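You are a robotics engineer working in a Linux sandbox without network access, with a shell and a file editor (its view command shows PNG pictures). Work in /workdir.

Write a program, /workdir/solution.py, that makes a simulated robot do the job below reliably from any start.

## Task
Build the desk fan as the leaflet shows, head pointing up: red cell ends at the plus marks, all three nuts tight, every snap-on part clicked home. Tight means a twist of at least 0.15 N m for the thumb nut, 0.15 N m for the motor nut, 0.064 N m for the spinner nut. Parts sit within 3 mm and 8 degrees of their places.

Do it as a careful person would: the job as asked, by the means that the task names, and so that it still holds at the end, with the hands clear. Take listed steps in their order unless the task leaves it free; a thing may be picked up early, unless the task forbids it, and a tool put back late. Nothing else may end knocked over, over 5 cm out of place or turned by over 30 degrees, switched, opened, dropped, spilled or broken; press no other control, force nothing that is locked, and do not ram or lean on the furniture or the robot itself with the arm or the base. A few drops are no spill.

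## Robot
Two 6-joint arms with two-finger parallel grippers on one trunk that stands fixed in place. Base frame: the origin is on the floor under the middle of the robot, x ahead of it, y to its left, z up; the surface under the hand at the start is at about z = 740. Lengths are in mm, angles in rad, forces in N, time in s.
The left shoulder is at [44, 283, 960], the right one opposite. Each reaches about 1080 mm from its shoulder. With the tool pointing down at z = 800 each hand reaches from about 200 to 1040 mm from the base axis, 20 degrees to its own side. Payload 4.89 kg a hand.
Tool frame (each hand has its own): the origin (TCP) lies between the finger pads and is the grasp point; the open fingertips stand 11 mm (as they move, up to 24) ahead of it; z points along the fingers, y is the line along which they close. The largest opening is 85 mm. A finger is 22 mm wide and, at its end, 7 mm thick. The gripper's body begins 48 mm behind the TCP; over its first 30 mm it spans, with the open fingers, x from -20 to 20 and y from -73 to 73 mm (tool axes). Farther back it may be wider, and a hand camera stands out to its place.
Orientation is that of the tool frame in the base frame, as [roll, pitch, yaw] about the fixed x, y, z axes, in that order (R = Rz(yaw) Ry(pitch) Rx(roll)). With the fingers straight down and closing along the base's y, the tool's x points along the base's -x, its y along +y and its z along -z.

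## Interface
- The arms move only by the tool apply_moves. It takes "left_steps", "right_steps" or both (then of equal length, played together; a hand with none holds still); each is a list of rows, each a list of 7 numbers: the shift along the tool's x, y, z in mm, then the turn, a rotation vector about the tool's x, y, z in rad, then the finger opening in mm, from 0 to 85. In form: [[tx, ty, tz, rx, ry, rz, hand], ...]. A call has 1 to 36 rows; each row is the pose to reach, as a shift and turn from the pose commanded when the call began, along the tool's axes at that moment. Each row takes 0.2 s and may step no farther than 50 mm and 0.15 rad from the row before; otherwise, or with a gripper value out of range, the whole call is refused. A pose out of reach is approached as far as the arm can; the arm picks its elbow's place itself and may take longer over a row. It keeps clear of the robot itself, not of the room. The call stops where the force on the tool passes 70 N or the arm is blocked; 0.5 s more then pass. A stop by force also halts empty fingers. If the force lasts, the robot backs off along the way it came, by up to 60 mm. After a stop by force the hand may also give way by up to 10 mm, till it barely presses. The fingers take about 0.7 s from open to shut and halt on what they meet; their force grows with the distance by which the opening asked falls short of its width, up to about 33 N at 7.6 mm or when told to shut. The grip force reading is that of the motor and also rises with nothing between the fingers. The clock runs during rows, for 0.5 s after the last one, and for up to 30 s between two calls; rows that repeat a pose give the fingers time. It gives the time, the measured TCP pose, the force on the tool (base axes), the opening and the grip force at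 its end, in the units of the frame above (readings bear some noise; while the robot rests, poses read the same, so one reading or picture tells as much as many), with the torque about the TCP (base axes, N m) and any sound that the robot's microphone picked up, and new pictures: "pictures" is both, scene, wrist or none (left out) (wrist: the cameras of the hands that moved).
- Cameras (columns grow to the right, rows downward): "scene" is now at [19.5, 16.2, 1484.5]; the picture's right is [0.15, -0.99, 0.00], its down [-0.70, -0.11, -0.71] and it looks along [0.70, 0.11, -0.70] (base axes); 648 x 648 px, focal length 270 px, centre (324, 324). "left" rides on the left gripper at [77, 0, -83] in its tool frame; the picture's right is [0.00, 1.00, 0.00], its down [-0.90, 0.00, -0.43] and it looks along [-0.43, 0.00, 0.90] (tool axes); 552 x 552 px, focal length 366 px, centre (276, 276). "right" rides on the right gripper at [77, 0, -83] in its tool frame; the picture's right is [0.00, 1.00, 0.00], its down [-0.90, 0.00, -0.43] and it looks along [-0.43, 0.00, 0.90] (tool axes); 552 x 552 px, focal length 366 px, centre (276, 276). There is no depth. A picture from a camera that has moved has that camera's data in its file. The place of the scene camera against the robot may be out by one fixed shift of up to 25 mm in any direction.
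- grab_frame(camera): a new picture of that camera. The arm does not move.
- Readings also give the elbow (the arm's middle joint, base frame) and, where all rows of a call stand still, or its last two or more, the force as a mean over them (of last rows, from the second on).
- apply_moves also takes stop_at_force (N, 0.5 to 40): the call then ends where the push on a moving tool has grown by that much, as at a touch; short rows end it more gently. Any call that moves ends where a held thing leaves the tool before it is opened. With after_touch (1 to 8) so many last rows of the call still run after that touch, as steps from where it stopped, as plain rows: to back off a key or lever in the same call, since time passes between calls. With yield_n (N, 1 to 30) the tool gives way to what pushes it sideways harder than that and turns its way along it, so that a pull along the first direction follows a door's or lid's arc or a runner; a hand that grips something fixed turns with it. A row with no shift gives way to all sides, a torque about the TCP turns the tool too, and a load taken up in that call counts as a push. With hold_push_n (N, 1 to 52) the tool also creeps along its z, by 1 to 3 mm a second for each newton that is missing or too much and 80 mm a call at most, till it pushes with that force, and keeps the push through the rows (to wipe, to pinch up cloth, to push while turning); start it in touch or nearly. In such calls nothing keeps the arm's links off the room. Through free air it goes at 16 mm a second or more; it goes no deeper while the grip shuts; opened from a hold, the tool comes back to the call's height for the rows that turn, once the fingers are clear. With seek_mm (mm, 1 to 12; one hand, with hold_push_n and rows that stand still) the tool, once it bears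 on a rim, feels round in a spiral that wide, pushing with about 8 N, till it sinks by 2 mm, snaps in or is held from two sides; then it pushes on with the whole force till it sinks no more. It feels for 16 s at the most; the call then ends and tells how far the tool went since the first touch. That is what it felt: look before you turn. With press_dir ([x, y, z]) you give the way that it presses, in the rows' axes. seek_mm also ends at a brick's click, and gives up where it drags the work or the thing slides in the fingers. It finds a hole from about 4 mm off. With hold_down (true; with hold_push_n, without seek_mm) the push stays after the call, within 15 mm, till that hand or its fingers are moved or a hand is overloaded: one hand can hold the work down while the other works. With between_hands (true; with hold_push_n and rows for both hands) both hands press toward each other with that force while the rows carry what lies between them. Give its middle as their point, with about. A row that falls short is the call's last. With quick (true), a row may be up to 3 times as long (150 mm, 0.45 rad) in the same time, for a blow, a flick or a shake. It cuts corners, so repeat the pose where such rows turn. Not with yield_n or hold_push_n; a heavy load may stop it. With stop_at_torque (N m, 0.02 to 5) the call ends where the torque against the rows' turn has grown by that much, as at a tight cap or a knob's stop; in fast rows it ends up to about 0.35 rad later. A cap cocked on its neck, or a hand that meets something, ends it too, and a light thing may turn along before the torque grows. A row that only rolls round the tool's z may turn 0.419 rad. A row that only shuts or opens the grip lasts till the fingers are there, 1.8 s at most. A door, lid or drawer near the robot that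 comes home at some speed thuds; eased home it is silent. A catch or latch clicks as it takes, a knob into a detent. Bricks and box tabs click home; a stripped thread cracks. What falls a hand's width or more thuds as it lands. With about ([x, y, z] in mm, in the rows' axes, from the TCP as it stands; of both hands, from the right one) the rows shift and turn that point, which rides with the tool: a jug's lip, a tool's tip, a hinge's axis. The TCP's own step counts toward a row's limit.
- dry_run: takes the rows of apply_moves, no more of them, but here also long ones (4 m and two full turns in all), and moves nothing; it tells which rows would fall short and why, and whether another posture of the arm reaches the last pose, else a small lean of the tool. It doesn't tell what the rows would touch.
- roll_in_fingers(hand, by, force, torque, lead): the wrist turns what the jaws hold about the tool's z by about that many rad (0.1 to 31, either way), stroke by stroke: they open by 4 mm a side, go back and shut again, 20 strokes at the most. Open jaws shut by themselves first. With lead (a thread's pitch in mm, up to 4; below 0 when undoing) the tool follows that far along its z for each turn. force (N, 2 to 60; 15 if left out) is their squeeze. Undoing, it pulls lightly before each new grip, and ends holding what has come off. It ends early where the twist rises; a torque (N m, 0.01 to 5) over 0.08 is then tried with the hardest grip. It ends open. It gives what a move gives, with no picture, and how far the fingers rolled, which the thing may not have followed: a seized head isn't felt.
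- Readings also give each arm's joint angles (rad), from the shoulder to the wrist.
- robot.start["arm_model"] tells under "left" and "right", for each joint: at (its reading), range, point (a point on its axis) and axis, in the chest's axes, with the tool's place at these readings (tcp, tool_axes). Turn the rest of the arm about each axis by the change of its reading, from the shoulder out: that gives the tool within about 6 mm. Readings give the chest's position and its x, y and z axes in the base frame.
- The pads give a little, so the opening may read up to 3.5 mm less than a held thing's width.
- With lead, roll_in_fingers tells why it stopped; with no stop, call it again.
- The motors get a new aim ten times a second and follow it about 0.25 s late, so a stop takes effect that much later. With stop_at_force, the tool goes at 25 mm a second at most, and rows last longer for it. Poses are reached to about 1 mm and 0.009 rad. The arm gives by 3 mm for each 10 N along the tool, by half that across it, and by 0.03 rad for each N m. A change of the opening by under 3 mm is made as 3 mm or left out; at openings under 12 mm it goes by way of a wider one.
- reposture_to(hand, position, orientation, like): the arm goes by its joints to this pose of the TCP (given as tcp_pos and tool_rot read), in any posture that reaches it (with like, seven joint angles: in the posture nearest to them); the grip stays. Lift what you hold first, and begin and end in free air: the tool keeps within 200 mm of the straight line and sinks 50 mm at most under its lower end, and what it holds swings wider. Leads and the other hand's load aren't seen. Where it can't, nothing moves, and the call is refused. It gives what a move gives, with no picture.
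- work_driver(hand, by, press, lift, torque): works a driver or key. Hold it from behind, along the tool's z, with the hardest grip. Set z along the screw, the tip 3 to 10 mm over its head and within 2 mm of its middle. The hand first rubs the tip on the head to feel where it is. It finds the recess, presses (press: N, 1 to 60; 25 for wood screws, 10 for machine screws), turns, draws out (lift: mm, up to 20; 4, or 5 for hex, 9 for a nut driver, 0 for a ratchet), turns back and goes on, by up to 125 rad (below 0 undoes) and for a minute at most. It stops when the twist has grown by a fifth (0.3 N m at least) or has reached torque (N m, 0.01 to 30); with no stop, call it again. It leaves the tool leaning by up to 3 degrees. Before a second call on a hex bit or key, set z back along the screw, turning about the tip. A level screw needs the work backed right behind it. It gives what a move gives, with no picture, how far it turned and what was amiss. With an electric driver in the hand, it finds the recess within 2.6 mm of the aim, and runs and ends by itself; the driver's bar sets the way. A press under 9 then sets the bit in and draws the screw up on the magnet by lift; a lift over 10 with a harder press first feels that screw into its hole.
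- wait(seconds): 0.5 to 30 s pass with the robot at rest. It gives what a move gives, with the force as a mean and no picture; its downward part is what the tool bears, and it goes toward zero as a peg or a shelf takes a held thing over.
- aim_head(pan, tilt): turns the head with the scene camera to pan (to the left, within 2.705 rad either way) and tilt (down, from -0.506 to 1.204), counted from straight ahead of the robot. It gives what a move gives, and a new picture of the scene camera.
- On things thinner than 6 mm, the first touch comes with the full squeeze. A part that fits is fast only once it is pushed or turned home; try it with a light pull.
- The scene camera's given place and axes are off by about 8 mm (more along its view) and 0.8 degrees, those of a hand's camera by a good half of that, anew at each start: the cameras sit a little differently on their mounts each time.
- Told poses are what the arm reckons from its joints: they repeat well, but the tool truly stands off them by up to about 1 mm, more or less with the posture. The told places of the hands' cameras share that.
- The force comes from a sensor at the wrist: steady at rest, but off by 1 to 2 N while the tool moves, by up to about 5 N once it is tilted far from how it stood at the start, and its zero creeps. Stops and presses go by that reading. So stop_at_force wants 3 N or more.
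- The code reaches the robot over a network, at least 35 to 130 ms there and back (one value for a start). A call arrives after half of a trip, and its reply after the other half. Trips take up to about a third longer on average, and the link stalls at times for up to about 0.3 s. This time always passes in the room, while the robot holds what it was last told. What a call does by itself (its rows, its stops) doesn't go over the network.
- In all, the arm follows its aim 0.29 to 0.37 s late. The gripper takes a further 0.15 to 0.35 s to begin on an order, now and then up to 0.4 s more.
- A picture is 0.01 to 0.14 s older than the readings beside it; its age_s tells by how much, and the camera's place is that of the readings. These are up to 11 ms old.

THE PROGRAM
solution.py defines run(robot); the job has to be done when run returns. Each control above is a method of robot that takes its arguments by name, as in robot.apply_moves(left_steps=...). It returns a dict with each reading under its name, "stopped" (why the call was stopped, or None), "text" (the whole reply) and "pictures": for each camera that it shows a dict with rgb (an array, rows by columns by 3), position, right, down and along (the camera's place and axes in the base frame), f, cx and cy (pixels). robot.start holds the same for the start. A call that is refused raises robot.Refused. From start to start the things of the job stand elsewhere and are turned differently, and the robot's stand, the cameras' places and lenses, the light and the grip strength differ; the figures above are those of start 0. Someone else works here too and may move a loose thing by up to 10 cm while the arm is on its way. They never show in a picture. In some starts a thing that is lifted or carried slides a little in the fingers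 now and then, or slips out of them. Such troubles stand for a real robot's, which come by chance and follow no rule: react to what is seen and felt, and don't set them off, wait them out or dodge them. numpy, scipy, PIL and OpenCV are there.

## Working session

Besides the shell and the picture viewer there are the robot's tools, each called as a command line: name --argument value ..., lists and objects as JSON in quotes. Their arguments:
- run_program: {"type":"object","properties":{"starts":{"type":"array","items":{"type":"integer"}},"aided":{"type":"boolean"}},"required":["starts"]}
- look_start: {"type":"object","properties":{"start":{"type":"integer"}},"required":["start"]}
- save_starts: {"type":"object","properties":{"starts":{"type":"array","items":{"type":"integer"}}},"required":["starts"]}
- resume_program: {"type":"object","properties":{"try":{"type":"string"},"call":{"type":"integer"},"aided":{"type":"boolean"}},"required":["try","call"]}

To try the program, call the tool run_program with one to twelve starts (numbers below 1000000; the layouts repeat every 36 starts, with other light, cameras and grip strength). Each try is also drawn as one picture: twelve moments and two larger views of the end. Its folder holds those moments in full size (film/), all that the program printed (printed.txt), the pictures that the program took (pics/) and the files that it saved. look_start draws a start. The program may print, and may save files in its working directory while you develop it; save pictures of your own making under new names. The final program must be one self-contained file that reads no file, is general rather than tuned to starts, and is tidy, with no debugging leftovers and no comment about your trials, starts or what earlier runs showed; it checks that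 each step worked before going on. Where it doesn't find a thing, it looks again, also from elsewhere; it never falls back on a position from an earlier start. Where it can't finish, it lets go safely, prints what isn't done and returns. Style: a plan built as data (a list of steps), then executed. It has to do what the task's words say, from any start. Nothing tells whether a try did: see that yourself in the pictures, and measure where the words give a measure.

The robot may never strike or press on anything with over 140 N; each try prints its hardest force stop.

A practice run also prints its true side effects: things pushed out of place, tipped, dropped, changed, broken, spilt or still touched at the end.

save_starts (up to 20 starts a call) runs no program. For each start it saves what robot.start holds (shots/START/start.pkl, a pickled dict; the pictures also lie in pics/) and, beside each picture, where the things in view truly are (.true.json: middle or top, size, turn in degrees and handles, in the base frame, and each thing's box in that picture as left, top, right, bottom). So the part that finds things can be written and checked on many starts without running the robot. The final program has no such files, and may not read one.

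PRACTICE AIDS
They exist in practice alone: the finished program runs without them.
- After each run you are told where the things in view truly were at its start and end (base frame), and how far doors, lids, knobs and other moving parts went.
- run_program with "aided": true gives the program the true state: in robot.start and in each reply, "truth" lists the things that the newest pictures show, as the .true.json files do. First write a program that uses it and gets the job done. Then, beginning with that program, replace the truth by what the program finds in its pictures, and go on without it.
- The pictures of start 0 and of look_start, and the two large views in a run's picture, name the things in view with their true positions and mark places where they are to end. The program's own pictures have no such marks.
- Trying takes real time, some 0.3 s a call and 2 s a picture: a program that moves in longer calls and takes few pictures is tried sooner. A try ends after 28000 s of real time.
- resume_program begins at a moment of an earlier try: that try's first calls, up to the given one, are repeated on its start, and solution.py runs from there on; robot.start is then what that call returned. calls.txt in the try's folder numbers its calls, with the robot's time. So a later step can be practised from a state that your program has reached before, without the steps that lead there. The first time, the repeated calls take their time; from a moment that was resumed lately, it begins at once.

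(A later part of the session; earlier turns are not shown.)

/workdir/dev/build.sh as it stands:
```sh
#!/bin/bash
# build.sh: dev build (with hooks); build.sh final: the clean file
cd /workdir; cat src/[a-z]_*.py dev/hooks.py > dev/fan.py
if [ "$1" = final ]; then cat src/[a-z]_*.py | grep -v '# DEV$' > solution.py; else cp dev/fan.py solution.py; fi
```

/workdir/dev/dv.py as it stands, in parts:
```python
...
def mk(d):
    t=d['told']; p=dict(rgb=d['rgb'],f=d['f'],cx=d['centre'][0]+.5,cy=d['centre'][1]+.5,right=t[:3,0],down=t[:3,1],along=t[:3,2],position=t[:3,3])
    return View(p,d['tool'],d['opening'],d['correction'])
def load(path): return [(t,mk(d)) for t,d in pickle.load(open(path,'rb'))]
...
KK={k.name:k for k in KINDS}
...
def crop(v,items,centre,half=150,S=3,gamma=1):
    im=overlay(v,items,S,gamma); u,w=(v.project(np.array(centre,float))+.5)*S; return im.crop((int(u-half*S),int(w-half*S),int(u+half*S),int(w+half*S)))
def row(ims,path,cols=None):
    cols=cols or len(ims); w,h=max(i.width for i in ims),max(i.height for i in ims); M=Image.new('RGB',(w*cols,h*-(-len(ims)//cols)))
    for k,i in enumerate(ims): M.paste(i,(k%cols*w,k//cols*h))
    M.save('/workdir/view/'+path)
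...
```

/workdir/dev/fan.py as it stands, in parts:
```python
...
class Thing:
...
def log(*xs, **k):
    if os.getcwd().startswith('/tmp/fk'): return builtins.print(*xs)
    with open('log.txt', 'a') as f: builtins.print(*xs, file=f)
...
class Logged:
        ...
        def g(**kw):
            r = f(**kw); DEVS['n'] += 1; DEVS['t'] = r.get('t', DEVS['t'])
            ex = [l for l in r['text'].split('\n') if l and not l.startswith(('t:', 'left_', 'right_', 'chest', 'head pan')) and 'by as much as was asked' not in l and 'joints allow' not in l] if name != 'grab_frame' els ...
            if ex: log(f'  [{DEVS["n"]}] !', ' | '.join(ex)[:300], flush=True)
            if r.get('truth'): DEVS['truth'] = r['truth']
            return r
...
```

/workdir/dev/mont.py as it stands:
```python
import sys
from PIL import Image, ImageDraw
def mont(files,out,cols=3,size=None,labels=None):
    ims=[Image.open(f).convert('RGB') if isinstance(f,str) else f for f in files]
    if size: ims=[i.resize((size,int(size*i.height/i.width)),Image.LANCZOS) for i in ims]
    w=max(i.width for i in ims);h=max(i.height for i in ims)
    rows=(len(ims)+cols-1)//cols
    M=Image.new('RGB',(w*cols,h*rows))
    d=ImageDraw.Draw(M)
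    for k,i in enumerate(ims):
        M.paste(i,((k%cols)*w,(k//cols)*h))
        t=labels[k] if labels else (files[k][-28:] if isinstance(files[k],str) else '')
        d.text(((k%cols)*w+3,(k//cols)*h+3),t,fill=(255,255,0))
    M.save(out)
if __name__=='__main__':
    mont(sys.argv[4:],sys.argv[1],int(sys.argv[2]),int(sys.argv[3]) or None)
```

```bash
cd /workdir && sed -n 270,540p src/h_job.py
```

```text
        """Brings the load over the place, and carefully down to this height over it."""
        goal = place @ inv(arm.grip)
        others = self.bench.loose() + (self.bench.fan() if place[2, 3] > TABLE_Z + 3 else [])
        self.eyes.go(arm, self.bench.clear_over(arm, raised(goal, above), self.bench.top(others) + 10))
        if arm.descend(raised(goal, above)):
            raise Trouble(f"the {arm.load.kind.name} met something on its way down")

    def let_go(self, arm):
        thing, arm.load = arm.load, None
        thing.pose = arm.pose @ arm.grip
        arm.fingers(self.bench.leaving(arm, arm.pose, arm.width, thing)[1])
        arm.rise(35)

    def set_down(self, arm, place):
        self.carry(arm, place, 14)
        self.eyes.look_at_load(arm)
        arm.descend(raised(place, -4) @ inv(arm.grip), 1.5, 4.0)
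        thing = arm.load
        self.let_go(arm)
        note('set down', thing)  # DEV
        thing.pose = upright(*thing.position[:2], TABLE_Z, yaw_of(thing.pose))

    def move_nearer(self, thing, places, leans, choice):
        """Sets the thing down where it can be taken more easily than by that choice; tells whether it did."""
        first, then = self.bench.detour(thing, places, leans)
        if not first or (choice and max(first.taking, then.taking) > choice.taking - 2):
            return False
        self.take(first)
        self.set_down(first.arm, first.place)
        return True

    def make_way(self, *seats):
        """Rehearses these seats, and fetches the parts that the growing fan would put out of easy reach."""
        twins = {copy.copy(thing): thing for thing in self.bench.things}
        later, awkward = Bench(self.arms, twins), []
        for seat in seats:
            if not later.loose(seat.kind):
                break
            places = seat.places(later)
            choice = later.choose(later.loose(seat.kind), places, seat.leans)
            twin = choice.thing if choice else later.loose(seat.kind)[0]
            if not choice or choice.taking > 6:
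                awkward.append((twins[twin], places, seat.leans, choice))
            twin.pose, twin.fitted = places[0], True
        for case in awkward:
            self.move_nearer(*case)

    def fetch(self, seat):
        """Takes a part for the seat; gives the arm that holds it and its place in the parent's frame."""
        if not self.bench.loose(seat.kind):
            self.eyes.survey([seat.kind])
        things, places = self.bench.loose(seat.kind), seat.places(self.bench)
        if not things:
            raise Trouble(f"the {seat.kind.name} is not to be seen")
        things = [thing for thing in things if self.bench.on_fan(thing)] or things
        choice = self.bench.choose(things, places, seat.leans)
        if not choice or choice.taking > 6:
            if any(self.move_nearer(thing, places, seat.leans, choice) for thing in ([choice.thing] if choice else things)):
                choice = self.bench.choose(self.bench.loose(seat.kind), places, seat.leans)
        if not choice:
            raise Trouble(f"no hand can take the {seat.kind.name}")
        parent = self.bench.fitted(seat.parent)
        local = inv(parent.pose) @ choice.place
        self.eyes.steady(parent, self.eyes.look_at_fan(choice.arm), parent.pose)
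        self.take(choice)
        return choice.arm, local

    def bring(self, seat):
        """Brings a part onto its seat and keeps hold of it; gives the arm and the tool's pose with the part home."""
        arm, local = self.fetch(seat)
        parent = self.bench.fitted(seat.parent)
        self.eyes.fan_views.clear()
        self.silence.setdefault(seat.kind, self.link.clicks)
        for _ in range(2):
            self.carry(arm, parent.pose @ local, seat.entry + 9)
            self.eyes.glance_at_fan(self.eyes.look_at_load(arm))
            goal = parent.pose @ local @ inv(arm.grip)
            arm.move(raised(goal, seat.entry + 4))
            arm.descend(raised(goal, -2), 1.0, 3.5)
            note('touch', (arm.pose - goal)[:3, 3], forces(arm))  # DEV
            for radius in (0, 0.8, 1.5, 2.3):
                if arm.pose[2, 3] - goal[2, 3] > seat.slack + 1.5:
                    arm.wiggle(5, radius) if radius else arm.press(5)
                    note('wiggle', radius, (arm.pose - goal)[:3, 3], forces(arm))  # DEV
            if arm.pose[2, 3] - goal[2, 3] < seat.slack + 1.8:
                return arm, goal
            print(f"The {seat.kind.name} does not go in yet.")
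            arm.rise(seat.entry + 10)
        raise Trouble(f"the {seat.kind.name} does not go in")

    def clicks(self, kind):
        return self.link.clicks - self.silence[kind]

    def occupy(self, seat, thing):
        thing.fitted, self.seated[seat] = True, thing

    def check(self, seat):
        """Sees that the part sits on its seat; if it does not and is still free, it counts as loose again."""
        arm = next(iter(self.eyes.fan_views), None) or max(self.arms, key=lambda arm: gap(arm.pose, arm.home)[0])
        thing = self.seated[seat]
        views = self.eyes.look_at_fan(arm, thing)
        place = min(seat.places(self.bench), key=lambda place: gap(place, thing.pose)[1])
        slack, fits = 0 if thing.fast else seat.slack, []
        for pose in (thing.pose, raised(place, slack / 2)):
            thing.pose = pose
            fits.append(self.eyes.refit(thing, views, 2.5, 3.0, 0.05, 0.1))
        fit, merit = max(fits, key=lambda pair: pair[1])
        off = inv(place) @ fit.pose
        note('check', thing.kind.name, off, fit.share, fit.count, merit, truly_seated(thing, fit.pose))  # DEV
        sits = (merit > 0.3 and math.hypot(*off[:2, 3]) < 2.2 and off[2, 3] < slack + 2.2 and tilt_of(off) < 0.1
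                and (abs(yaw_of(off)) < 0.1 or not seat.kind.period))
        if sits:
            thing.pose = fit.pose
            self.eyes.steady(thing, views, raised(place, np.clip(off[2, 3], 0, slack)))
        elif thing.fast:
            print(f"The {seat.kind.name} is fast, but does not look as it should.")
        else:
            del self.seated[seat]
            thing.pose, thing.fitted, thing.lost = fit.pose, False, merit <= 0.3
            raise Trouble(f"the {seat.kind.name} does not sit on its seat")

    def lay(self, seat):
        if seat not in self.seated:
            arm = self.bring(seat)[0]
            self.occupy(seat, arm.load)
            self.let_go(arm)
        self.check(seat)

    def snap(self, seat):
        if seat not in self.seated:
            arm, goal = self.bring(seat)
            for force in (12, 20, 27, 34):
                if not self.clicks(seat.kind):
                    arm.press(force)
                    note('press', force, (arm.pose - goal)[:3, 3], forces(arm))  # DEV
            if self.clicks(seat.kind):
                self.occupy(seat, arm.load)
                arm.load.fast = True
            arm.press(1.5)
            if seat not in self.seated:
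                raise Trouble(f"the {seat.kind.name} does not click home")
            self.let_go(arm)
        self.check(seat)

    def regrip(self, arm, lowest, roll):
        """Opens the fingers, rolls the wrist back and takes hold again; gives the twist that the free hand reads."""
        pose, nut, arm.load = arm.pose, arm.load, None
        arm.fingers(arm.width + 9)
        arm.move(raised(pose, max(0, lowest - pose[2, 3])))
        arm.roll(arm.posture(arm.pose).roll - roll, 0.41)
        readings = [arm.stand() or arm.twist for _ in range(3 if roll < WIND else 0)]
        arm.fingers(0)
        arm.load = nut
        return np.mean(readings) if readings else 0.0

    def take_again(self, seat):
        """Takes hold of a nut that is on its thread; gives the arm and the tool's pose with the nut home."""
        nut = self.seated[seat]
        self.check(seat)
        choice = self.bench.choose([nut], [nut.pose], seat.leans)
        if not choice:
            raise Trouble(f"no hand can take the {seat.kind.name}")
        self.grasp(choice)
        self.eyes.fan_views.clear()
        return choice.arm, raised(choice.arm.pose, seat.places(self.bench)[0][2, 3] - nut.pose[2, 3])

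    def screw(self, seat):
        if seat not in self.seated or not self.seated[seat].fast:
            arm, goal = self.take_again(seat) if seat in self.seated else self.bring(seat)
            self.occupy(seat, arm.load)
            for stroke in range(14):
                arm.press(5, 4)
                stopped = arm.roll(arm.posture(arm.pose).roll + WIND, 0.15, hold_push_n=5, stop_at_torque=0.09)
                note('stroke', stroke, round(arm.posture(arm.pose).roll, 2), (arm.pose - goal)[:3, 3], forces(arm))  # DEV
                zero = self.regrip(arm, goal[2, 3], 1.5 if stopped else WIND)
                if stopped and self.tighten(arm, 1.5 * seat.twist + 0.03, zero):
                    break
            else:
                raise Trouble(f"the {seat.kind.name} does not get tight")
            arm.load.fast = True
            self.let_go(arm)
        self.check(seat)

    def tighten(self, arm, aim, zero):
        """Turns on in small steps, pushing the fan onto the table; tells whether the nut took the twist aimed at."""
        arm.press(16)
        twists = [0.0]
        while twists[-1] < aim and len(twists) < (30 if max(twists) > 0.07 else 12):
            step = np.clip(0.5 * (aim - twists[-1]), 0.03, 0.1)
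            arm.send([[0, 0, 0, 0, 0, step]] * 4, hold_push_n=16)
            twists.append(arm.twist - zero)
        note('twists', np.round(twists, 2).tolist(), 'zero', zero, forces(arm))  # DEV
        arm.press(2, 4)
        return twists[-1] >= aim or np.mean(twists[-8:]) > 0.75 * aim

    def press_home(self, *seats):
        """Pushes two parts on opposite sides of the fan home with both hands, so that it does not tip."""
        if self.clicks(seats[0].kind) < 2:
            for seat in seats:
                self.lay(seat)
            self.press_both(seats)
        if self.clicks(seats[0].kind) < 2:
            raise Trouble(f"a {seats[0].kind.name} does not click home")
        for seat in seats:
            self.seated[seat].fast = True
            self.check(seat)

    def mend(self, *seats):
        """Pushes these parts home again if they were heard to pop off."""
        if self.link.pops:
            self.silence[seats[0].kind], self.link.pops = self.link.clicks - max(2 - self.link.pops, 0), 0
        self.press_home(*seats)

    def press_both(self, seats):
        pair = self.bench.presses([self.seated[seat] for seat in seats])
        self.eyes.fan_views.clear()
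        for arm in sorted(self.arms, key=lambda arm: -gap(arm.pose, arm.home)[0]):
            self.eyes.park(arm)
        for aside in (110, 0):
            for arm, thing, pose in pair:
                note('presser', arm.name, pose, arms_apart(*(a.balls(p) for a, _, p in pair)))  # DEV
                arm.asked = 0.0
                arm.run_through(self.bench.route(arm, shifted(pose, (0, arm.side * aside, 20))))
        for arm, thing, pose in pair:
            arm.descend(raised(pose, -5), 1.0, 3.5)
            note('touch', (arm.pose - pose)[:3, 3], forces(arm))  # DEV
        reached = []
        for force in (7, 14, 20, 26, 32):
            if self.clicks(seats[0].kind) < 2:
                reached.append(force)
                for arm, thing, pose in pair:
                    arm.press(force)
                    note('press', force, arm.name, (arm.pose - pose)[:3, 3], forces(arm))  # DEV
        for force in [*reached[-2::-1], 1.5]:
            for arm in self.arms:
                arm.press(force, 4)
        for arm in self.arms:
            arm.rise(25)
        for arm in self.arms:
            arm.run_through(self.bench.route(arm, shifted(arm.pose, (0, arm.side * 110, 0))))

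    def put_away(self, arm):
        """Sets the load down on a spare place or, failing that, on whatever lies under it."""
        places = sorted(self.bench.spare_places(arm.load, [arm]),
                        key=lambda place: self.bench.leaving(arm, place @ inv(arm.grip), arm.width, arm.load)[0])
        for place in places[::5]:
            with reporting():
                if arm.load:
                    self.set_down(arm, place)
        if arm.load:
            arm.descend(upright(*arm.pose[:2, 3], TABLE_Z) @ frame(rotation=arm.pose[:3, :3]))
            self.let_go(arm)

    def recover(self):
        """Frees the hands: what they hold is set down, and they rise clear."""
        self.eyes.fan_views.clear()
        for arm in self.arms:
            if arm.load and not arm.load.fitted:
                self.put_away(arm)
            elif arm.load:
                self.let_go(arm)
            elif gap(arm.pose, arm.home)[0] > 5:
                if arm.asked == 0 and arm.opening > 2:
                    arm.fingers(arm.opening + 8)
                arm.rise(35)
        for thing in [thing for thing in self.bench.things if thing.lost]:
            self.eyes.look_again(thing)
```

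```bash
cd /workdir && cat dev/hooks.py dev/dv.py dev/drop.py dev/lg.sh; grep -h DROP runs/015_start*/log.txt | wc -l
```

```text
# ---- dev hooks (never in the final file)
import pickle, time, os, json, resource
np.set_printoptions(precision=2, suppress=True, linewidth=200)
DEVS = dict(n=0, t=0.0, k=0, robot=None)
import builtins
def log(*xs, **k):
    if os.getcwd().startswith('/tmp/fk'): return builtins.print(*xs)
    with open('log.txt', 'a') as f: builtins.print(*xs, file=f)
def print(*xs, **k):
    if not os.getcwd().startswith('/tmp/fk'): log('>>', *xs)
    builtins.print(*xs, flush=True)
def P(T): return f'({T[0,3]:.1f},{T[1,3]:.1f},{T[2,3]:.1f} y{math.degrees(yaw_of(T)):.1f} t{math.degrees(tilt_of(T)):.1f})'
def delta(T, fit): return f'{(fit.pose-T)[:3,3]} r{np.degrees(rotvec(fit.pose[:3,:3]@T[:3,:3].T)).round(1)} s{fit.share:.2f}/{fit.count}'
def forces(a): return f'F{a.reading("force")} T{a.reading("ft_torque")}'
def note(*xs):
    out, last = [], None
    for x in xs:
        if isinstance(x, Thing): out.append(x.kind.name + P(x.pose)); last = x
        elif isinstance(x, Fit): out.append(delta(last.pose, x))
        elif isinstance(x, np.ndarray) and x.shape == (4, 4): out.append(P(x))
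        elif isinstance(x, (float, np.floating)): out.append(f'{x:.2f}')
        else: out.append(str(x))
    log(f'  [{DEVS["n"]}]', *out)
TNAME={'base':'round fan base','ballast':'steel ballast','cell':'long cell','deck':'base deck','yoke':'fan yoke','motor':'large motor','rotor':'large rotor','push pin':'guard rivet'}
def true_of(kind, pose):
    c = apply(pose, (0, 0, kind.height / 2)); L = [t for t in DEVS.get('truth') or [] if t['name'] == TNAME.get(kind.name, kind.name)]
    return (min(L, key=lambda t: np.linalg.norm(t['centre'] - c)) if L else None), c
def truly(arm, grip):
    t, c = true_of(arm.load.kind, arm.pose @ grip)
    return f"TRUE{(arm.pose[:3,:3].T @ (t['centre'] - c)).round(1)} t{t['tilt']}/{math.degrees(tilt_of(arm.pose @ grip)):.0f} y{math.degrees(wrap(math.radians(t['yaw']) - yaw_of(arm.pose @ grip), math.pi / 2)):.0f}" if t else ''
def truly_seated(thing, pose):
    t, c = true_of(thing.kind, pose)
    return f"TRUE{(t['centre'] - c).round(1)} z{t['centre'][2]:.0f} t{t['tilt']}" if t else ''
def keep_views(tag, views, arm=None):
    os.makedirs('views', exist_ok=True)
    pickle.dump([(tag, dict(jpg=cv2.imencode('.png', v.rgb)[1], f=v.f, centre=v.centre, told=v.told, tool=v.tool, opening=v.opening, correction=v.correction,
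                            grip=v.riders[1][1] if len(v.riders) > 1 else None)) for v in views] + [('things', DEVS['things'](), DEVS.get('truth'), arm and (arm.pose, arm.grip))], open(f'views/{DEVS["n"]:04d}_{tag.replace(" ","_")}.pkl', 'wb'))
class Logged:
    def __init__(s, robot): s._r = robot; s.start = robot.start; s.Refused = robot.Refused; DEVS['robot'] = s
    def __getattr__(s, name):
        f = getattr(s._r, name)
        def g(**kw):
            r = f(**kw); DEVS['n'] += 1; DEVS['t'] = r.get('t', DEVS['t'])
            ex = [l for l in r['text'].split('\n') if l and not l.startswith(('t:', 'left_', 'right_', 'chest', 'head pan')) and 'by as much as was asked' not in l and 'joints allow' not in l] if name != 'grab_frame' else []
            if ex: log(f'  [{DEVS["n"]}] !', ' | '.join(ex)[:300], flush=True)
            if r.get('truth'): DEVS['truth'] = r['truth']
            return r
        return g
def dump_things(job): return [(t.kind.name, t.pose, t.fitted, t.fast, t.lost) for t in job.bench.things]
SEATS = list(dict.fromkeys(a for s in PLAN for a in s.arguments if isinstance(a, Seat)))
def checkpoint(job, step):
    T = job.bench.things; DEVS['things'] = lambda: dump_things(job)
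    st = dict(truth=DEVS.get('truth'), n=DEVS['n'], step=step.name, things=dump_things(job), places=job.bench.places, inland=job.bench.inland,
              arms=[(a.correction, a.asked) for a in job.arms], silence={k.name: v - job.link.clicks for k, v in job.silence.items()}, seated={SEATS.index(s): T.index(t) for s, t in job.seated.items()})
    os.makedirs('states', exist_ok=True); pickle.dump(st, open(f'states/{DEVS["n"]:04d}.pkl', 'wb'))
    log(f'== {step.name} @{DEVS["n"]} t={DEVS["t"]:.0f} cpu={time.process_time():.0f} mem={resource.getrusage(0).ru_maxrss>>10} {time.strftime("%H:%M")}', flush=True)
def restore(job):
    if not os.path.exists('/workdir/dev/resume.txt') or job.link.reply.get('t', 0) < 1: return None
    st = pickle.load(open(open('/workdir/dev/resume.txt').read().strip(), 'rb')); K = {k.name: k for k in KINDS}; DEVS['n'] = st['n']
    job.bench.things = [Thing(K[k], *r) for k, *r in st['things']]; job.bench.places, job.bench.inland = st['places'], st['inland']
    for a, (c, asked) in zip(job.arms, st['arms']): a.correction, a.asked = c, asked
    job.silence = {K[k]: v for k, v in st.get('silence', {}).items()}
    job.seated = {SEATS[i]: job.bench.things[j] for i, j in st['seated'].items()}
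    return PLAN[[s.name for s in PLAN].index(st['step']):]
import sys,pickle; sys.path.insert(0,'/workdir/dev')
from fan import *
from PIL import Image, ImageDraw
from mont import mont
np.set_printoptions(precision=2, suppress=True, linewidth=170)
def mk(d):
    t=d['told']; p=dict(rgb=d['rgb'],f=d['f'],cx=d['centre'][0]+.5,cy=d['centre'][1]+.5,right=t[:3,0],down=t[:3,1],along=t[:3,2],position=t[:3,3])
    return View(p,d['tool'],d['opening'],d['correction'])
def load(path): return [(t,mk(d)) for t,d in pickle.load(open(path,'rb'))]
def survey(n): return [v for t,v in load(f'/workdir/runs/009_start{n}/views.pkl')]
CAM={'left':frame([-0.98,-.33,7],rot([-6.5e-3,1.5e-3,13.3e-3])),'right':frame([.9,.5,13.7],rot([5.5e-3,-7.5e-3,1.1e-3]))}
def shots(r):
    from xb import MOUNT
    out=[]
    for i,p in enumerate(pickle.load(open(f'/workdir/runs/{r}_start3/shots.pkl','rb'))):
        h=p.get('hand','left' if i<33 else 'right'); v=View(p,np.eye(4),p['widths'][h] if 'widths' in p else 85,CAM[h]); v.tool=v.told@inv(MOUNT); out.append((p['name'],v))
    return out
def P(T): return f'({T[0,3]:.1f},{T[1,3]:.1f},{T[2,3]:.1f}) yaw {math.degrees(yaw_of(T)):.1f} tilt {math.degrees(tilt_of(T)):.1f}'
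def overlay(view,items,S=2,gamma=1):
    im=Image.fromarray((255*(view.rgb/255.)**gamma).astype(np.uint8)).resize((552*S,552*S),Image.LANCZOS); d=ImageDraw.Draw(im)
    for shape,pose,col in items:
        pts,_,_=visible_edges(view,shape,pose,[])
        for u,v in (view.project(apply(pose,pts))+.5)*S: d.ellipse([u-1,v-1,u+1,v+1],fill=col)
    return im
def ortho(v,pose,z,half,res=.2,gamma=1):
    g=np.arange(-half,half,res); X,Y=np.meshgrid(g,-g); px=v.project(apply(pose,np.stack([X,Y,0*X+z],-1))).astype(np.float32)
    im=Image.fromarray((255*(cv2.remap(v.rgb,px[...,0],px[...,1],cv2.INTER_CUBIC)/255.)**gamma).astype(np.uint8)); d=ImageDraw.Draw(im)
    for k in range(-int(half//10)*10,int(half),10):
        u=(k+half)/res; d.line([u,0,u,8],fill='yellow'); d.text((u+2,8),str(k),fill='yellow'); w=(half-k)/res; d.line([0,w,8,w],fill='yellow'); d.text((10,w-5),str(k),fill='yellow')
    return im
import glob
KK={k.name:k for k in KINDS}
def kept(run,start,n):
    f=sorted(glob.glob(f'/workdir/runs/{run}_start{start}/views/{n:04d}_*.pkl'))[0]; L=pickle.load(open(f,'rb')); V=[]
    for t,d in L[:-1]:
        d['rgb']=cv2.imdecode(d['jpg'],-1); v=mk(d); v.grip=d['grip']; V.append(v)
    kept.extra=L[-1][2:]
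    return V,[Thing(KK[k],*r) for k,*r in L[-1][1]]
def crop(v,items,centre,half=150,S=3,gamma=1):
    im=overlay(v,items,S,gamma); u,w=(v.project(np.array(centre,float))+.5)*S; return im.crop((int(u-half*S),int(w-half*S),int(u+half*S),int(w+half*S)))
def row(ims,path,cols=None):
    cols=cols or len(ims); w,h=max(i.width for i in ims),max(i.height for i in ims); M=Image.new('RGB',(w*cols,h*-(-len(ims)//cols)))
    for k,i in enumerate(ims): M.paste(i,(k%cols*w,k//cols*h))
    M.save('/workdir/view/'+path)
class FakeLink:
    def __init__(s):
        s.reply={}
        for h,y in (('left',480),('right',-480)): s.reply.update({h+'_tcp_pos':[380,y,1020],h+'_tool_rot':[math.pi,0,math.pi],h+'_gripper_width':85})
def bench_of(run,start,n=None,things=None):
    fs=sorted(glob.glob(f'/workdir/runs/{run}_start{start}/states/*.pkl')); f=fs[-1] if n is None else [f for f in fs if int(f[-8:-4])<=n][-1]
    st=pickle.load(open(f,'rb')); L=FakeLink(); b=Bench([Arm(L,h) for h in HANDS],things if things is not None else [Thing(KK[k],*r) for k,*r in st['things']]); b.places,b.inland=st['places'],st['inland']; return b


# ---- dev: drop every part once and keep the views
STAGE = {4: 'speed board', 5: 'deck', 18: 'speed knob', 17: 'yoke', 11: 'thumb nut', 6: 'motor guard', 1: 'first pivot cap', 7: 'motor', 19: 'rotor'}
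def drop_at(arm, poses, cut):
    poses = (poses + poses[-1:] * 4)[:cut + 4]; first = max(0, len(poses) - 20)
    if first: arm.follow(poses[:first])
    back = inv(arm.pose); rows = []
    for k, p in enumerate(poses[first:]):
        s = back @ p; rows.append([*map(float, s[:3, 3]), *map(float, rotvec(s)), float(min(85, arm.width + 16)) if first + k >= cut else 0.0])
    thing, arm.load, arm.asked = arm.load, None, float(min(85, arm.width + 16))
    arm.link.call('apply_moves', **{arm.name + '_steps': rows}); arm.link.call('wait', seconds=1.5)
    thing.pose, thing.lost = poses[min(cut + 1, len(poses) - 1)] @ arm.grip, True
    return thing
def run(robot):
    cv2.setNumThreads(1); robot = Logged(robot); job = Job(robot); bench, eyes = job.bench, job.eyes
    start = int(os.getcwd().split('start')[-1]); rng = np.random.default_rng(start); left, failures = list(PLAN), Counter()
    while left[0].name != STAGE.get(start, 'ballast') and failures[left[0]] < 3:
        step = left[0]; checkpoint(job, step)
        try: step.skill(job, *step.arguments); left.pop(0)
        except Trouble as trouble:
            print(f"{step.name}: {trouble}."); failures[step] += 1
            with reporting(): job.recover()
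    job.link.call('aim_head', pan=2.6, tilt=0.0); checkpoint(job, left[0])
    seat = left[0].arguments[0]; todo = [t for t in bench.loose() if t.kind.grips]
    todo.sort(key=lambda t: -9 * (t.kind is seat.kind) + rng.random() + (t.kind.radius > 50))
    for thing in todo:
        if DEVS['t'] > 1650: break
        try:
            if thing not in bench.things: continue
            own = thing.kind is seat.kind; base = bench.fitted(BASE)
            places = seat.places(bench) if own else [upright(*base.position[:2], bench.top(bench.fan()) + 2, y) for y in ANY_YAW[::3]]
            choice = bench.choose([thing], places, fitting=False)
            if not choice: log('no choice', thing.kind.name); continue
            arm = choice.arm; job.take(choice)
            poses = bench.route(arm, bench.clear_over(arm, choice.place @ inv(arm.grip), bench.top(bench.loose() + bench.fan()) + 10))
            cut = len(poses) if own else int(rng.integers(2, max(3, len(poses) - 2)))
            drop_at(arm, poses, cut); place = thing.position[:2].copy()
            views = eyes.look_down(arm, place, max(TABLE_Z + 210, bench.top(bench.fan()) + 90)); keep_views('drop_' + thing.kind.name, views)
            L = [t for t in DEVS['truth'] if t['name'] == TNAME.get(thing.kind.name, thing.kind.name) and not any(o.kind is thing.kind and o is not thing and math.dist(o.position[:2], t['centre'][:2]) < 14 for o in bench.things)]
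            t = min(L, key=lambda t: math.dist(t['centre'][:2], place), default=None)
            log('DROP', DEVS['n'], thing.kind.name, P(thing.pose), f'{cut}/{len(poses)}', t and (t['centre'], t['yaw'], t['tilt']), len(DEVS['truth']))
            if t and t['centre'][2] > 730:
                views = eyes.look_down(arm, t['centre'], t['centre'][2] + 100); keep_views('near_' + thing.kind.name, views)
            thing.pose, thing.lost = (upright(*t['centre'][:2], t['centre'][2] - thing.kind.height / 2, math.radians(t['yaw'])) if t else upright(*place, TABLE_Z)), False
            thing.kind = Kind('dropped ' + thing.kind.name, thing.kind.shape, thing.kind.colour, thing.kind.period, (), thing.kind.marks)
        except Trouble as trouble:
            print(f"drop {thing.kind.name}: {trouble}.")
            with reporting(): job.recover()
_ts = Eyes.take_stock; _mi = Bench.missing
def _missing(s):
    m = _mi(s)
    for t in s.things:
        if t.kind.name.startswith('dropped'): m = [k for i, k in enumerate(m) if i != next((j for j, q in enumerate(m) if q.name == t.kind.name[8:]), -1)]
    return m
Bench.missing = _missing
Eyes.take_stock = lambda s, views, things, corners: _ts(s, views, [t for t in things if not t.kind.name.startswith('dropped')], corners)
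#!/bin/bash
# lg.sh RUN START from-pattern [lines] [width]
grep -v "! [a-z]* joints allow[^|]*$" /workdir/runs/$1_start$2/log.txt | sed 's/[a-z]* joints allow[^]]*\]//; s/  */ /g; s/\[ /[/g; s/ T\[[^]]*\]//; s/-0\. /0 /g; s/\([[ ]\)0\. /\10 /g; s/ spun .*\(\[[0-9. ]*\]\)$/ \1/' | grep -v " stock \| steady " | awk -v p="$3" 'f||$0~p{f=1;print}' | head -${4:-40} | cut -c1-${5:-150}
154
```

```bash
cd /workdir && grep -H DROP runs/015_start*/log.txt | sed 's/runs\/015_start//; s/\/log.txt:DROP//' | awk '{print}' | sed 's/ y[-0-9.]* t[0-9.]*)/)/; s/\.0\b//g' | sort -k3,4 | cut -c1-110 | head -160
```

```text
2 75 ballast (749.9,-29.9,832) 10/10 ([751, -30, 756], -92, 0) 14
3 75 ballast (765.1,17.7,832.9) 10/10 ([765, 17, 756], -93, 0) 14
0 75 ballast (785.1,121.4,832) 11/11 ([786, 121, 756], 120, 0) 14
2 231 cell (599.3,180.7,832.1) 12/25 ([612, 254, 749], -3, 79) 16
0 352 cell (681.5,448.7,832) 5/17 ([671, 496, 762], -51, 0) 16
3 400 cell (697.7,144.4,832.1) 11/18 ([747, 170, 749], 107, 54) 16
0 152 cell (699.8,315.5,832.1) 7/17 ([761, 361, 749], -21, 55) 16
2 410 cell (707.9,-29.4,831.4) 13/17 ([708, -3, 762], 140, 36) 16
3 152 cell (723.3,22.3,833.1) 13/16 ([707, 52, 762], 158, 0) 13
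3 502 deck (669.6,161,832.1) 3/12 ([652, 195, 750], -89, 0) 16
2 511 deck (682.3,36.7,832.1) 5/11 ([669, 67, 780], 62, 28) 16
0 454 deck (714.2,200.4,833.3) 4/10 ([694, 262, 750], -88, 0) 16
5 208 deck (747.7,134.4,832) 27/27 ([748, 135, 778], -88, 0) 16
0 480 domed guard (743.1,122,833.3) 12/15 ([755, 97, 787], 87, 25) 16
1 618 domed guard (760.9,-44.6,892) 6/14 ([786, -102, 759], 14, 0) 4
11 536 domed guard (709.1,-314.7,882.9) 4/15 ([705, -349, 759], 178, 0) 7
17 558 domed guard (776.5,-47.8,890.1) 9/17 ([796, -83, 793], -144, 32) 14
18 516 domed guard (838.6,-305.8,871) 4/15 ([852, -345, 759], 70, 0) 4
19 739 domed guard (838.8,-50.3,913.1) 13/18 ([949, -283, 759], 139, 180) 16
2 486 domed guard (751.4,-243.2,832.3) 7/16 ([767, -308, 788], 89, 26) 16
3 426 domed guard (762.4,-105.8,831.8) 8/15 ([796, -185, 788], -60, 26) 16
4 461 domed guard (592.4,131,832.2) 11/14 ([607, 108, 787], -91, 25) 16
5 513 domed guard (757.7,-80.4,878) 8/15 ([764, -99, 759], -63, 0) 16
6 629 domed guard (771.9,7.4,892) 11/16 ([902, -75, 759], -58, 180) 15
7 612 domed guard (676.7,80.1,913.3) 13/18 ([712, -64, 762], 97, 171) 16
0 302 hub plug (781.5,110.7,832) 5/10 ([834, 79, 748], 15, 0) 16
1 517 hub plug (640.3,185.3,900) 9/13 ([664, 168, 842], 17, 48) 13
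11 382 hub plug (684.3,66.5,874.9) 18/21 ([616, 89, 758], 60, 82) 16
17 382 hub plug (794.4,97.7,873.9) 8/13 ([806, 82, 782], 81, 0) 15
18 339 hub plug (919.4,-115.4,832.9) 2/11 ([922, -108, 748], 179, 180) 13
19 637 hub plug (849.2,-15.7,904.9) 9/12 ([873, -29, 864], -93, 18) 12
2 332 hub plug (707.9,-29.4,831) 6/10 ([760, -14, 774], 134, 14) 16
3 278 hub plug (763.9,3.9,831.8) 3/8 None 16
4 283 hub plug (618.1,167.4,832.4) 4/9 None 16
5 362 hub plug (799,121.3,831.7) 5/11 ([946, 108, 748], -141, 0) 15
6 526 hub plug (771.7,130.7,900) 8/11 ([772, 132, 851], 144, 78) 16
7 550 hub plug (849.5,-6.5,880) 2/11 ([842, 2, 748], -152, 0) 13
4 258 motor (592.4,131,832.4) 6/9 ([646, 162, 773], -77, 91) 16
1 592 motor (647.1,-122.1,900) 5/16 ([646, -166, 774], 64, 0) 13
7 474 motor (669.3,123.5,883.3) 20/20 ([668, 123, 853], 84, 0) 13
2 307 motor (707.9,-29.4,831) 7/10 ([737, -75, 770], -150, 79) 16
3 375 motor (723.3,22.3,831.5) 6/9 ([755, 62, 774], -27, 94) 16
11 510 motor (738.5,101.4,874.9) 5/8 ([929, 79, 774], -177, 0) 15
5 311 motor (785.7,16.4,832) 5/12 ([725, 39, 752], 53, 90) 12
17 331 motor (798,114.9,874) 6/11 ([843, 99, 774], -134, 0) 15
6 552 motor (834,73.5,900.1) 6/12 ([1034, 25, 756], 173, 90) 13
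0 227 motor (837.4,76.3,832) 2/9 ([869, 58, 774], 138, 0) 16
18 364 motor (860.9,12.1,832.9) 6/12 ([801, -37, 752], 166, 90) 14
0 506 motor guard (743.1,122,833.1) 7/11 ([777, -78, 769], -109, 0) 16
11 588 motor guard (524.1,-40.4,874.9) 8/19 ([529, -50, 769], -8, 0) 12
17 583 motor guard (612.7,17.2,874) 10/21 ([612, 14, 769], -66, 0) 15
18 465 motor guard (792.8,70.5,832.9) 6/10 ([767, 49, 824], -100, 24) 16
2 536 motor guard (707.9,-29.4,832.1) 6/10 ([685, -93, 800], -96, 9) 16
3 477 motor guard (700.4,-58.9,831.6) 8/17 ([679, -89, 776], -50, 18) 16
4 487 motor guard (579.1,8.2,832.1) 3/10 ([569, -68, 769], -89, 0) 16
5 487 motor guard (747.7,134.4,832.4) 14/17 ([752, 116, 831], 7, 16) 16
6 376 motor guard (772.1,130.8,874.2) 18/18 ([772, 130, 845], -98, 0) 16
0 378 motor nut (770.8,90.5,832.1) 6/11 ([840, 11, 749], -126, 180) 16
1 492 motor nut (656.6,144.1,900.1) 8/13 ([744, 159, 749], 121, 180) 13
11 484 motor nut (676.2,-78.9,874.9) 7/19 ([692, -104, 749], 28, 0) 15
17 458 motor nut (870.6,5.1,874.1) 2/11 ([867, 1, 749], -89, 0) 14
18 314 motor nut (828.4,45.6,832.8) 4/9 ([908, -8, 749], 12, 180) 14
2 153 motor nut (811.2,-164.6,832) 4/12 ([843, -205, 749], -161, 0) 16
3 349 motor nut (806.8,-82.6,831.7) 2/9 ([834, -70, 749], -7, 0) 16
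4 180 motor nut (592.4,131,831.9) 6/10 ([613, 94, 764], -89, 24) 16
5 259 motor nut (747.7,134.4,832.2) 7/10 ([748, 131, 794], 155, 11) 16
6 451 motor nut (771.7,130.7,900.1) 11/15 ([765, 108, 846], -171, 152) 15
7 575 motor nut (733,-30.1,913) 7/15 ([749, -73, 749], -52, 0) 16
0 252 pivot cap (894.2,171.1,832) 2/10 ([961, 177, 748], 86, 180) 15
0 277 pivot cap (773.8,127.8,832.1) 8/14 ([767, 172, 761], -116, 171) 15
1 416 pivot cap (645.7,99.2,883.1) 27/27 ([646, 99, 866], 95, 0) 12
1 442 pivot cap (645.7,99.2,891.9) 27/27 ([646, 99, 866], 93, 0) 12
11 330 pivot cap (855.2,303.1,874.9) 6/14 ([886, 343, 748], -59, 0) 13
11 356 pivot cap (777.9,1.8,874.9) 5/10 ([817, -34, 748], -161, 0) 15
17 433 pivot cap (837.4,163.2,874) 5/12 ([835, 152, 761], -24, 90) 14
18 440 pivot cap (814.6,137.6,832.9) 9/15 ([885, 171, 761], -107, 90) 15
2 127 pivot cap (858.2,105.2,832) 3/14 ([939, 141, 748], -142, 180) 15
2 384 pivot cap (830.3,33.8,830.1) 5/14 ([786, 84, 748], -78, 90) 16
3 227 pivot cap (723.3,22.3,847.8) 11/14 ([767, 26, 774], -124, 90) 14
3 253 pivot cap (723.3,22.3,831.8) 9/12 ([728, -15, 754], -86, 90) 16
4 349 pivot cap (592.4,131,832.5) 5/9 ([633, 122, 774], 61, 90) 16
4 375 pivot cap (697.1,61.5,832.5) 4/11 ([732, 37, 748], -30, 0) 16
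5 234 pivot cap (747.7,134.4,832.1) 7/11 ([765, 32, 748], -108, 90) 14
5 337 pivot cap (789.5,168.3,831.7) 7/13 ([835, 209, 748], 111, 90) 15
6 501 pivot cap (771.7,130.7,900.1) 10/13 ([777, 151, 838], -171, 75) 15
6 578 pivot cap (771.7,130.7,900.2) 10/14 ([794, 149, 840], 32, 35) 15
0 177 push pin (663.8,512.5,832) 2/15 ([657, 555, 751], 85, 0) 16
0 202 push pin (585.5,386.3,832) 2/13 ([552, 461, 751], 80, 180) 14
1 467 push pin (640.3,185.3,900) 13/17 ([635, 216, 830], -109, 119) 12
1 567 push pin (649.9,191.9,900) 15/20 ([644, 191, 830], 51, 180) 15
11 433 push pin (627.6,148.9,874.9) 16/21 ([614, 139, 746], 176, 90) 15
11 458 push pin (840.3,254.5,874.9) 2/10 ([889, 161, 746], 10, 90) 15
17 356 push pin (761.4,127,873.9) 10/13 ([793, 57, 752], -139, 135) 16
17 483 push pin (649.2,308.9,873.9) 16/27 ([646, 304, 746], -3, 90) 16
18 390 push pin (767.5,152.9,832.8) 10/16 ([784, 149, 751], -40, 180) 14
18 415 push pin (788.6,285.4,832.8) 3/12 ([784, 307, 746], -152, 90) 16
19 688 push pin (678.3,344.2,905.1) 6/17 ([655, 264, 746], 155, 90) 11
19 713 push pin (854.4,194.4,905.1) 7/14 ([862, 78, 751], -113, 180) 13
2 179 push pin (699.1,144.1,831.9) 5/13 ([680, 63, 746], -20, 90) 16
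2 358 push pin (707.9,-29.4,831) 10/13 ([693, -15, 752], -127, 90) 16
3 298 push pin (908.2,128,831.7) 2/11 ([946, 150, 751], -39, 0) 16
3 323 push pin (685,175,831.7) 7/20 ([703, 192, 753], -30, 90) 16
4 206 push pin (592.4,131,832.3) 8/11 ([611, 142, 752], -15, 90) 16
4 400 push pin (605.8,216.4,832.3) 9/15 ([618, 254, 746], 153, 90) 16
5 412 push pin (658.6,218,831.7) 14/22 ([668, 215, 751], 19, 180) 15
5 437 push pin (699.4,191.2,832.4) 12/20 ([668, 215, 751], 19, 180) 16
6 401 push pin (771.7,130.7,900) 12/16 ([784, 154, 833], -76, 156) 16
6 426 push pin (771.7,130.7,900) 10/14 ([784, 154, 833], -76, 156) 15
7 499 push pin (800.9,456.4,904.9) 3/14 ([801, 456, 751], 60, 0) 16
1 644 rotor (675.7,260.7,900.1) 13/19 ([622, 405, 751], 105, 180) 15
7 638 rotor (685.8,535.2,904.9) 5/17 ([685, 574, 751], 154, 0) 10
2 435 rotor (707.9,-29.4,847.2) 14/17 ([715, 32, 785], 45, 27) 16
4 435 rotor (710.5,370.9,848.1) 7/17 ([741, 405, 757], 62, 6) 16
11 562 rotor (747.9,208.8,890.9) 11/18 ([757, 237, 751], 6, 0) 16
5 539 rotor (754.2,176.1,878) 11/14 ([709, 262, 756], -128, 7) 16
17 532 rotor (801.3,200.8,890) 13/19 ([827, 257, 751], -45, 0) 16
6 603 rotor (801.4,253.1,892) 11/16 ([814, 293, 751], -53, 0) 14
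3 452 rotor (806.4,362.8,847.6) 4/16 ([814, 385, 751], -85, 0) 16
0 429 rotor (809,379.6,848.4) 6/16 ([853, 396, 755], -61, 5) 16
19 611 rotor (823.7,-12.4,905.1) 16/16 ([824, -9, 864], -13, 1) 13
18 490 rotor (829.9,277.5,871) 10/17 ([819, 339, 751], 93, 0) 16
0 327 speed board (803.7,188.2,848) 8/14 ([833, 196, 747], 15, 107) 16
2 205 speed board (751.7,-30.4,832) 4/9 ([902, -68, 755], 128, 0) 15
3 100 speed board (723.3,22.3,832.9) 7/10 ([765, 51, 756], -77, 120) 16
4 154 speed board (549.5,133.6,831.9) 14/14 ([549, 133, 767], -93, 0) 15
0 127 speed knob (818.4,181.8,832) 4/11 ([855, 198, 747], 170, 0) 15
18 236 speed knob (749.7,70.7,832.8) 19/19 ([749, 70, 782], -84, 0) 10
2 256 speed knob (729.1,5.1,831) 8/13 ([747, 56, 747], -8, 0) 16
3 202 speed knob (872,264.7,832.9) 3/22 ([920, 288, 747], -14, 0) 16
4 323 speed knob (669.9,155.3,832.4) 4/10 ([720, 189, 752], -32, 84) 16
5 462 speed knob (826.7,171.2,832.4) 2/8 ([866, 190, 747], -146, 0) 16
0 101 spinner nut (762.6,53.4,832) 5/11 ([733, 25, 748], -152, 180) 14
1 542 spinner nut (606.9,-14.8,900) 9/18 ([605, -38, 748], 89, 0) 12
11 407 spinner nut (547.6,-213.9,874.9) 6/22 ([552, -220, 748], 150, 0) 14
17 513 spinner nut (581.7,-3.3,874) 12/23 ([396, 2, 8], 168, 0) 14
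18 262 spinner nut (792.8,70.5,832.8) 6/10 ([811, 20, 781], -111, 0) 14
19 662 spinner nut (794.5,-145.2,905.1) 10/15 ([788, -142, 748], 155, 0) 13
2 101 spinner nut (655.1,-364,832) 2/14 ([649, -406, 748], -42, 0) 15
3 126 spinner nut (680.8,-197.9,832.9) 4/13 ([669, -201, 759], -177, 90) 13
4 232 spinner nut (569.8,4.6,832.4) 8/15 ([566, -42, 757], 93, 30) 16
5 387 spinner nut (718.5,51.2,831.7) 8/14 ([695, -35, 761], 139, 77) 12
6 476 spinner nut (610.1,-188.4,875.9) 2/16 ([611, -189, 748], 136, 0) 12
7 525 spinner nut (612,11.3,904.9) 10/15 ([582, -6, 748], -10, 0) 13
0 404 thumb nut (743.1,122,832) 5/9 ([699, 133, 760], -32, 0) 16
11 304 thumb nut (699.4,85.4,874.9) 13/13 ([741, 112, 781], 4, 180) 16
17 408 thumb nut (761.4,127,873.9) 7/11 ([724, 105, 781], 99, 0) 16
18 288 thumb nut (792.8,70.5,832.9) 5/8 ([758, 22, 781], 117, 180) 13
2 282 thumb nut (707.9,-29.4,831) 8/11 ([667, 1, 763], -41, 170) 16
3 177 thumb nut (628.8,-23.6,832.9) 2/9 ([597, -39, 748], -138, 0) 16
4 303 thumb nut (511.6,107.2,832.3) 2/8 ([1140, -1171, 14], 96, 90) 16
5 285 thumb nut (625.3,103.1,832) 2/9 ([585, 94, 748], 44, 0) 16
3 527 yoke (679.4,49.6,818.1) 13/19 ([344, 91, 19], -25, 87) 16
2 460 yoke (734.1,130.6,821.9) 3/9 ([753, 177, 781], -83, 0) 16
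17 306 yoke (761.5,127.1,823.1) 27/27 ([761, 127, 823], 84, 0) 15
```

```bash
cd /workdir && grep -H "slipped\|has slid" runs/01[2-5]_start*/log.txt | sed 's/runs\///; s/\/log.txt//' | cut -c1-140; ls runs | sed 's/_start.*//' | sort | uniq -c
```

```text
012_start0:>> The yoke has slid in the fingers.
012_start0:>> The yoke has slid in the fingers.
012_start1:>> The cell has slid in the fingers.
012_start1:>> The yoke has slid in the fingers.
012_start1:>> The yoke has slid in the fingers.
012_start2:>> The yoke has slid in the fingers.
012_start4:>> The speed board has slid in the fingers.
013_start0:>> The cell has slid in the fingers.
013_start0:>> The pivot cap has slid in the fingers.
013_start0:>> The pivot cap has slid in the fingers.
013_start0:>> The pivot cap has slid in the fingers.
013_start0:>> The pivot cap has slid in the fingers.
013_start0:>> The pivot cap has slid in the fingers.
013_start1:>> The cell has slid in the fingers.
013_start1:>> The pivot cap has slid in the fingers.
013_start1:>> The pivot cap has slid in the fingers.
013_start1:>> motor: the motor slipped out of the fingers.
013_start1:>> motor: the motor slipped out of the fingers.
013_start2:>> The speed board has slid in the fingers.
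013_start2:>> The speed board has slid in the fingers.
013_start2:>> The pivot cap has slid in the fingers.
013_start2:>> The pivot cap has slid in the fingers.
013_start2:>> The pivot cap has slid in the fingers.
013_start2:>> The pivot cap has slid in the fingers.
013_start2:>> The pivot cap has slid in the fingers.
013_start2:>> The pivot cap has slid in the fingers.
013_start2:>> The pivot cap has slid in the fingers.
013_start2:>> The pivot cap has slid in the fingers.
013_start2:>> The spinner nut has slid in the fingers.
013_start4:>> The pivot cap has slid in the fingers.
013_start4:>> The pivot cap has slid in the fingers.
013_start4:>> The pivot cap has slid in the fingers.
013_start4:>> The pivot cap has slid in the fingers.
013_start4:>> The pivot cap has slid in the fingers.
013_start4:>> The push pin has slid in the fingers.
013_start5:>> The pivot cap has slid in the fingers.
013_start5:>> The push pin has slid in the fingers.
013_start6:>> The pivot cap has slid in the fingers.
013_start6:>> The pivot cap has slid in the fingers.
013_start6:>> The pivot cap has slid in the fingers.
013_start6:>> The pivot cap has slid in the fingers.
013_start6:>> The pivot cap has slid in the fingers.
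013_start6:>> The pivot cap has slid in the fingers.
013_start6:>> The push pin has slid in the fingers.
013_start7:>> The pivot cap has slid in the fingers.
013_start7:>> The pivot cap has slid in the fingers.
013_start7:>> The pivot cap has slid in the fingers.
013_start8:>> The pivot cap has slid in the fingers.
013_start8:>> first pivot cap: the pivot cap slipped out of the fingers.
013_start8:>> The pivot cap has slid in the fingers.
013_start8:>> The pivot cap has slid in the fingers.
013_start8:>> The pivot cap has slid in the fingers.
013_start8:>> The pivot cap has slid in the fingers.
013_start8:>> The pivot cap has slid in the fingers.
013_start8:>> The pivot cap has slid in the fingers.
013_start8:>> The pivot cap has slid in the fingers.
013_start8:>> The pivot cap has slid in the fingers.
014_start1:>> The pivot cap has slid in the fingers.
014_start1:>> The pivot cap has slid in the fingers.
014_start10:>> The cell has slid in the fingers.
014_start10:>> The motor has slid in the fingers.
014_start11:>> first cell: the cell slipped out of the fingers.
014_start11:>> The pivot cap has slid in the fingers.
014_start13:>> The deck has slid in the fingers.
014_start13:>> far parts fetched: the pivot cap slipped out of the fingers.
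014_start13:>> The motor guard has slid in the fingers.
014_start13:>> Trouble: the pivot cap slipped out of the fingers.
014_start14:>> speed knob: the speed knob slipped out of the fingers.
014_start16:>> first cell: the cell slipped out of the fingers.
014_start8:>> deck: the deck slipped out of the fingers.
015_start1:>> second cell: the cell slipped out of the fingers.
015_start11:>> The cell has slid in the fingers.
015_start11:>> deck: the deck slipped out of the fingers.
015_start11:>> The deck has slid in the fingers.
015_start18:>> second cell: the cell slipped out of the fingers.
015_start5:>> The cell has slid in the fingers.
015_start7:>> The cell has slid in the fingers.
      1 002
      1 003
      1 004
      1 005
      1 006
      1 007
      1 008
     12 009
      1 010
      1 011
      4 012
      8 013
     12 014
     12 015
```

```bash
cd /workdir && dev/build.sh && cat > dev/dd.py <<'EOF'
from dv import *
import re, ast
def cases():
    out=[]
    for f in sorted(glob.glob('/workdir/runs/015_start*/log.txt')):
        st=int(f.split('start')[1].split('/')[0])
        for l in open(f):
            m=re.match(r'DROP (\d+) (.*?) \(([-0-9.]+),([-0-9.]+),([-0-9.]+) y([-0-9.]+) t([-0-9.]+)\) (\d+)/(\d+) (.*) (\d+)$',l.strip())
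            if m:
                t=ast.literal_eval(m[10]); n=int(m[1])
                near=[int(g.split('/')[-1][:4]) for g in sorted(glob.glob(f'/workdir/runs/015_start{st}/views/*_near_*.pkl'))]
                near=[k for k in near if n<k<n+12]
                out.append(dict(start=st,n=n,kind=m[2],release=np.array([float(m[3]),float(m[4]),float(m[5])]),truth=t,near=near[0] if near else None))
    return out
def kept2(run,start,n):
    f=sorted(glob.glob(f'/workdir/runs/{run}_start{start}/views/{n:04d}_*.pkl'))[0]; L=pickle.load(open(f,'rb')); V=[]
    for t,d in L[:-1]:
        d['rgb']=cv2.imdecode(d['jpg'],-1); v=mk(d); V.append(v)
    T=[]
    for k,*r in L[-1][1]:
        t=Thing(KK[k.replace('dropped ','')],*r); t.dropped=k.startswith('dropped'); T.append(t)
    return V,T,L[-1][2]
EOF
cat > dev/d1.py <<'EOF'
from dd import *
kinds=sys.argv[1].split(','); ims=[]
for c in sorted(cases(),key=lambda c:c['kind']):
    if c['kind'] in kinds and c['near']:
        V,T,_=kept2('015',c['start'],c['near']); K=KK[c['kind']]; half=max(45,int(K.radius*2.6))
        im=crop(V[int(sys.argv[2]) if len(sys.argv)>2 else 1],[],c['truth'][0],half,2).resize((180,180),Image.LANCZOS)
        ImageDraw.Draw(im).text((2,2),f"{c['start']}/{c['n']} t{c['truth'][2]} z{c['truth'][0][2]}",fill='yellow'); ims.append(im)
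row(ims,'a.png',8)
EOF
cd dev && python3 d1.py "cell,speed knob,pivot cap,speed board,deck"
```

```text
(no output)
```

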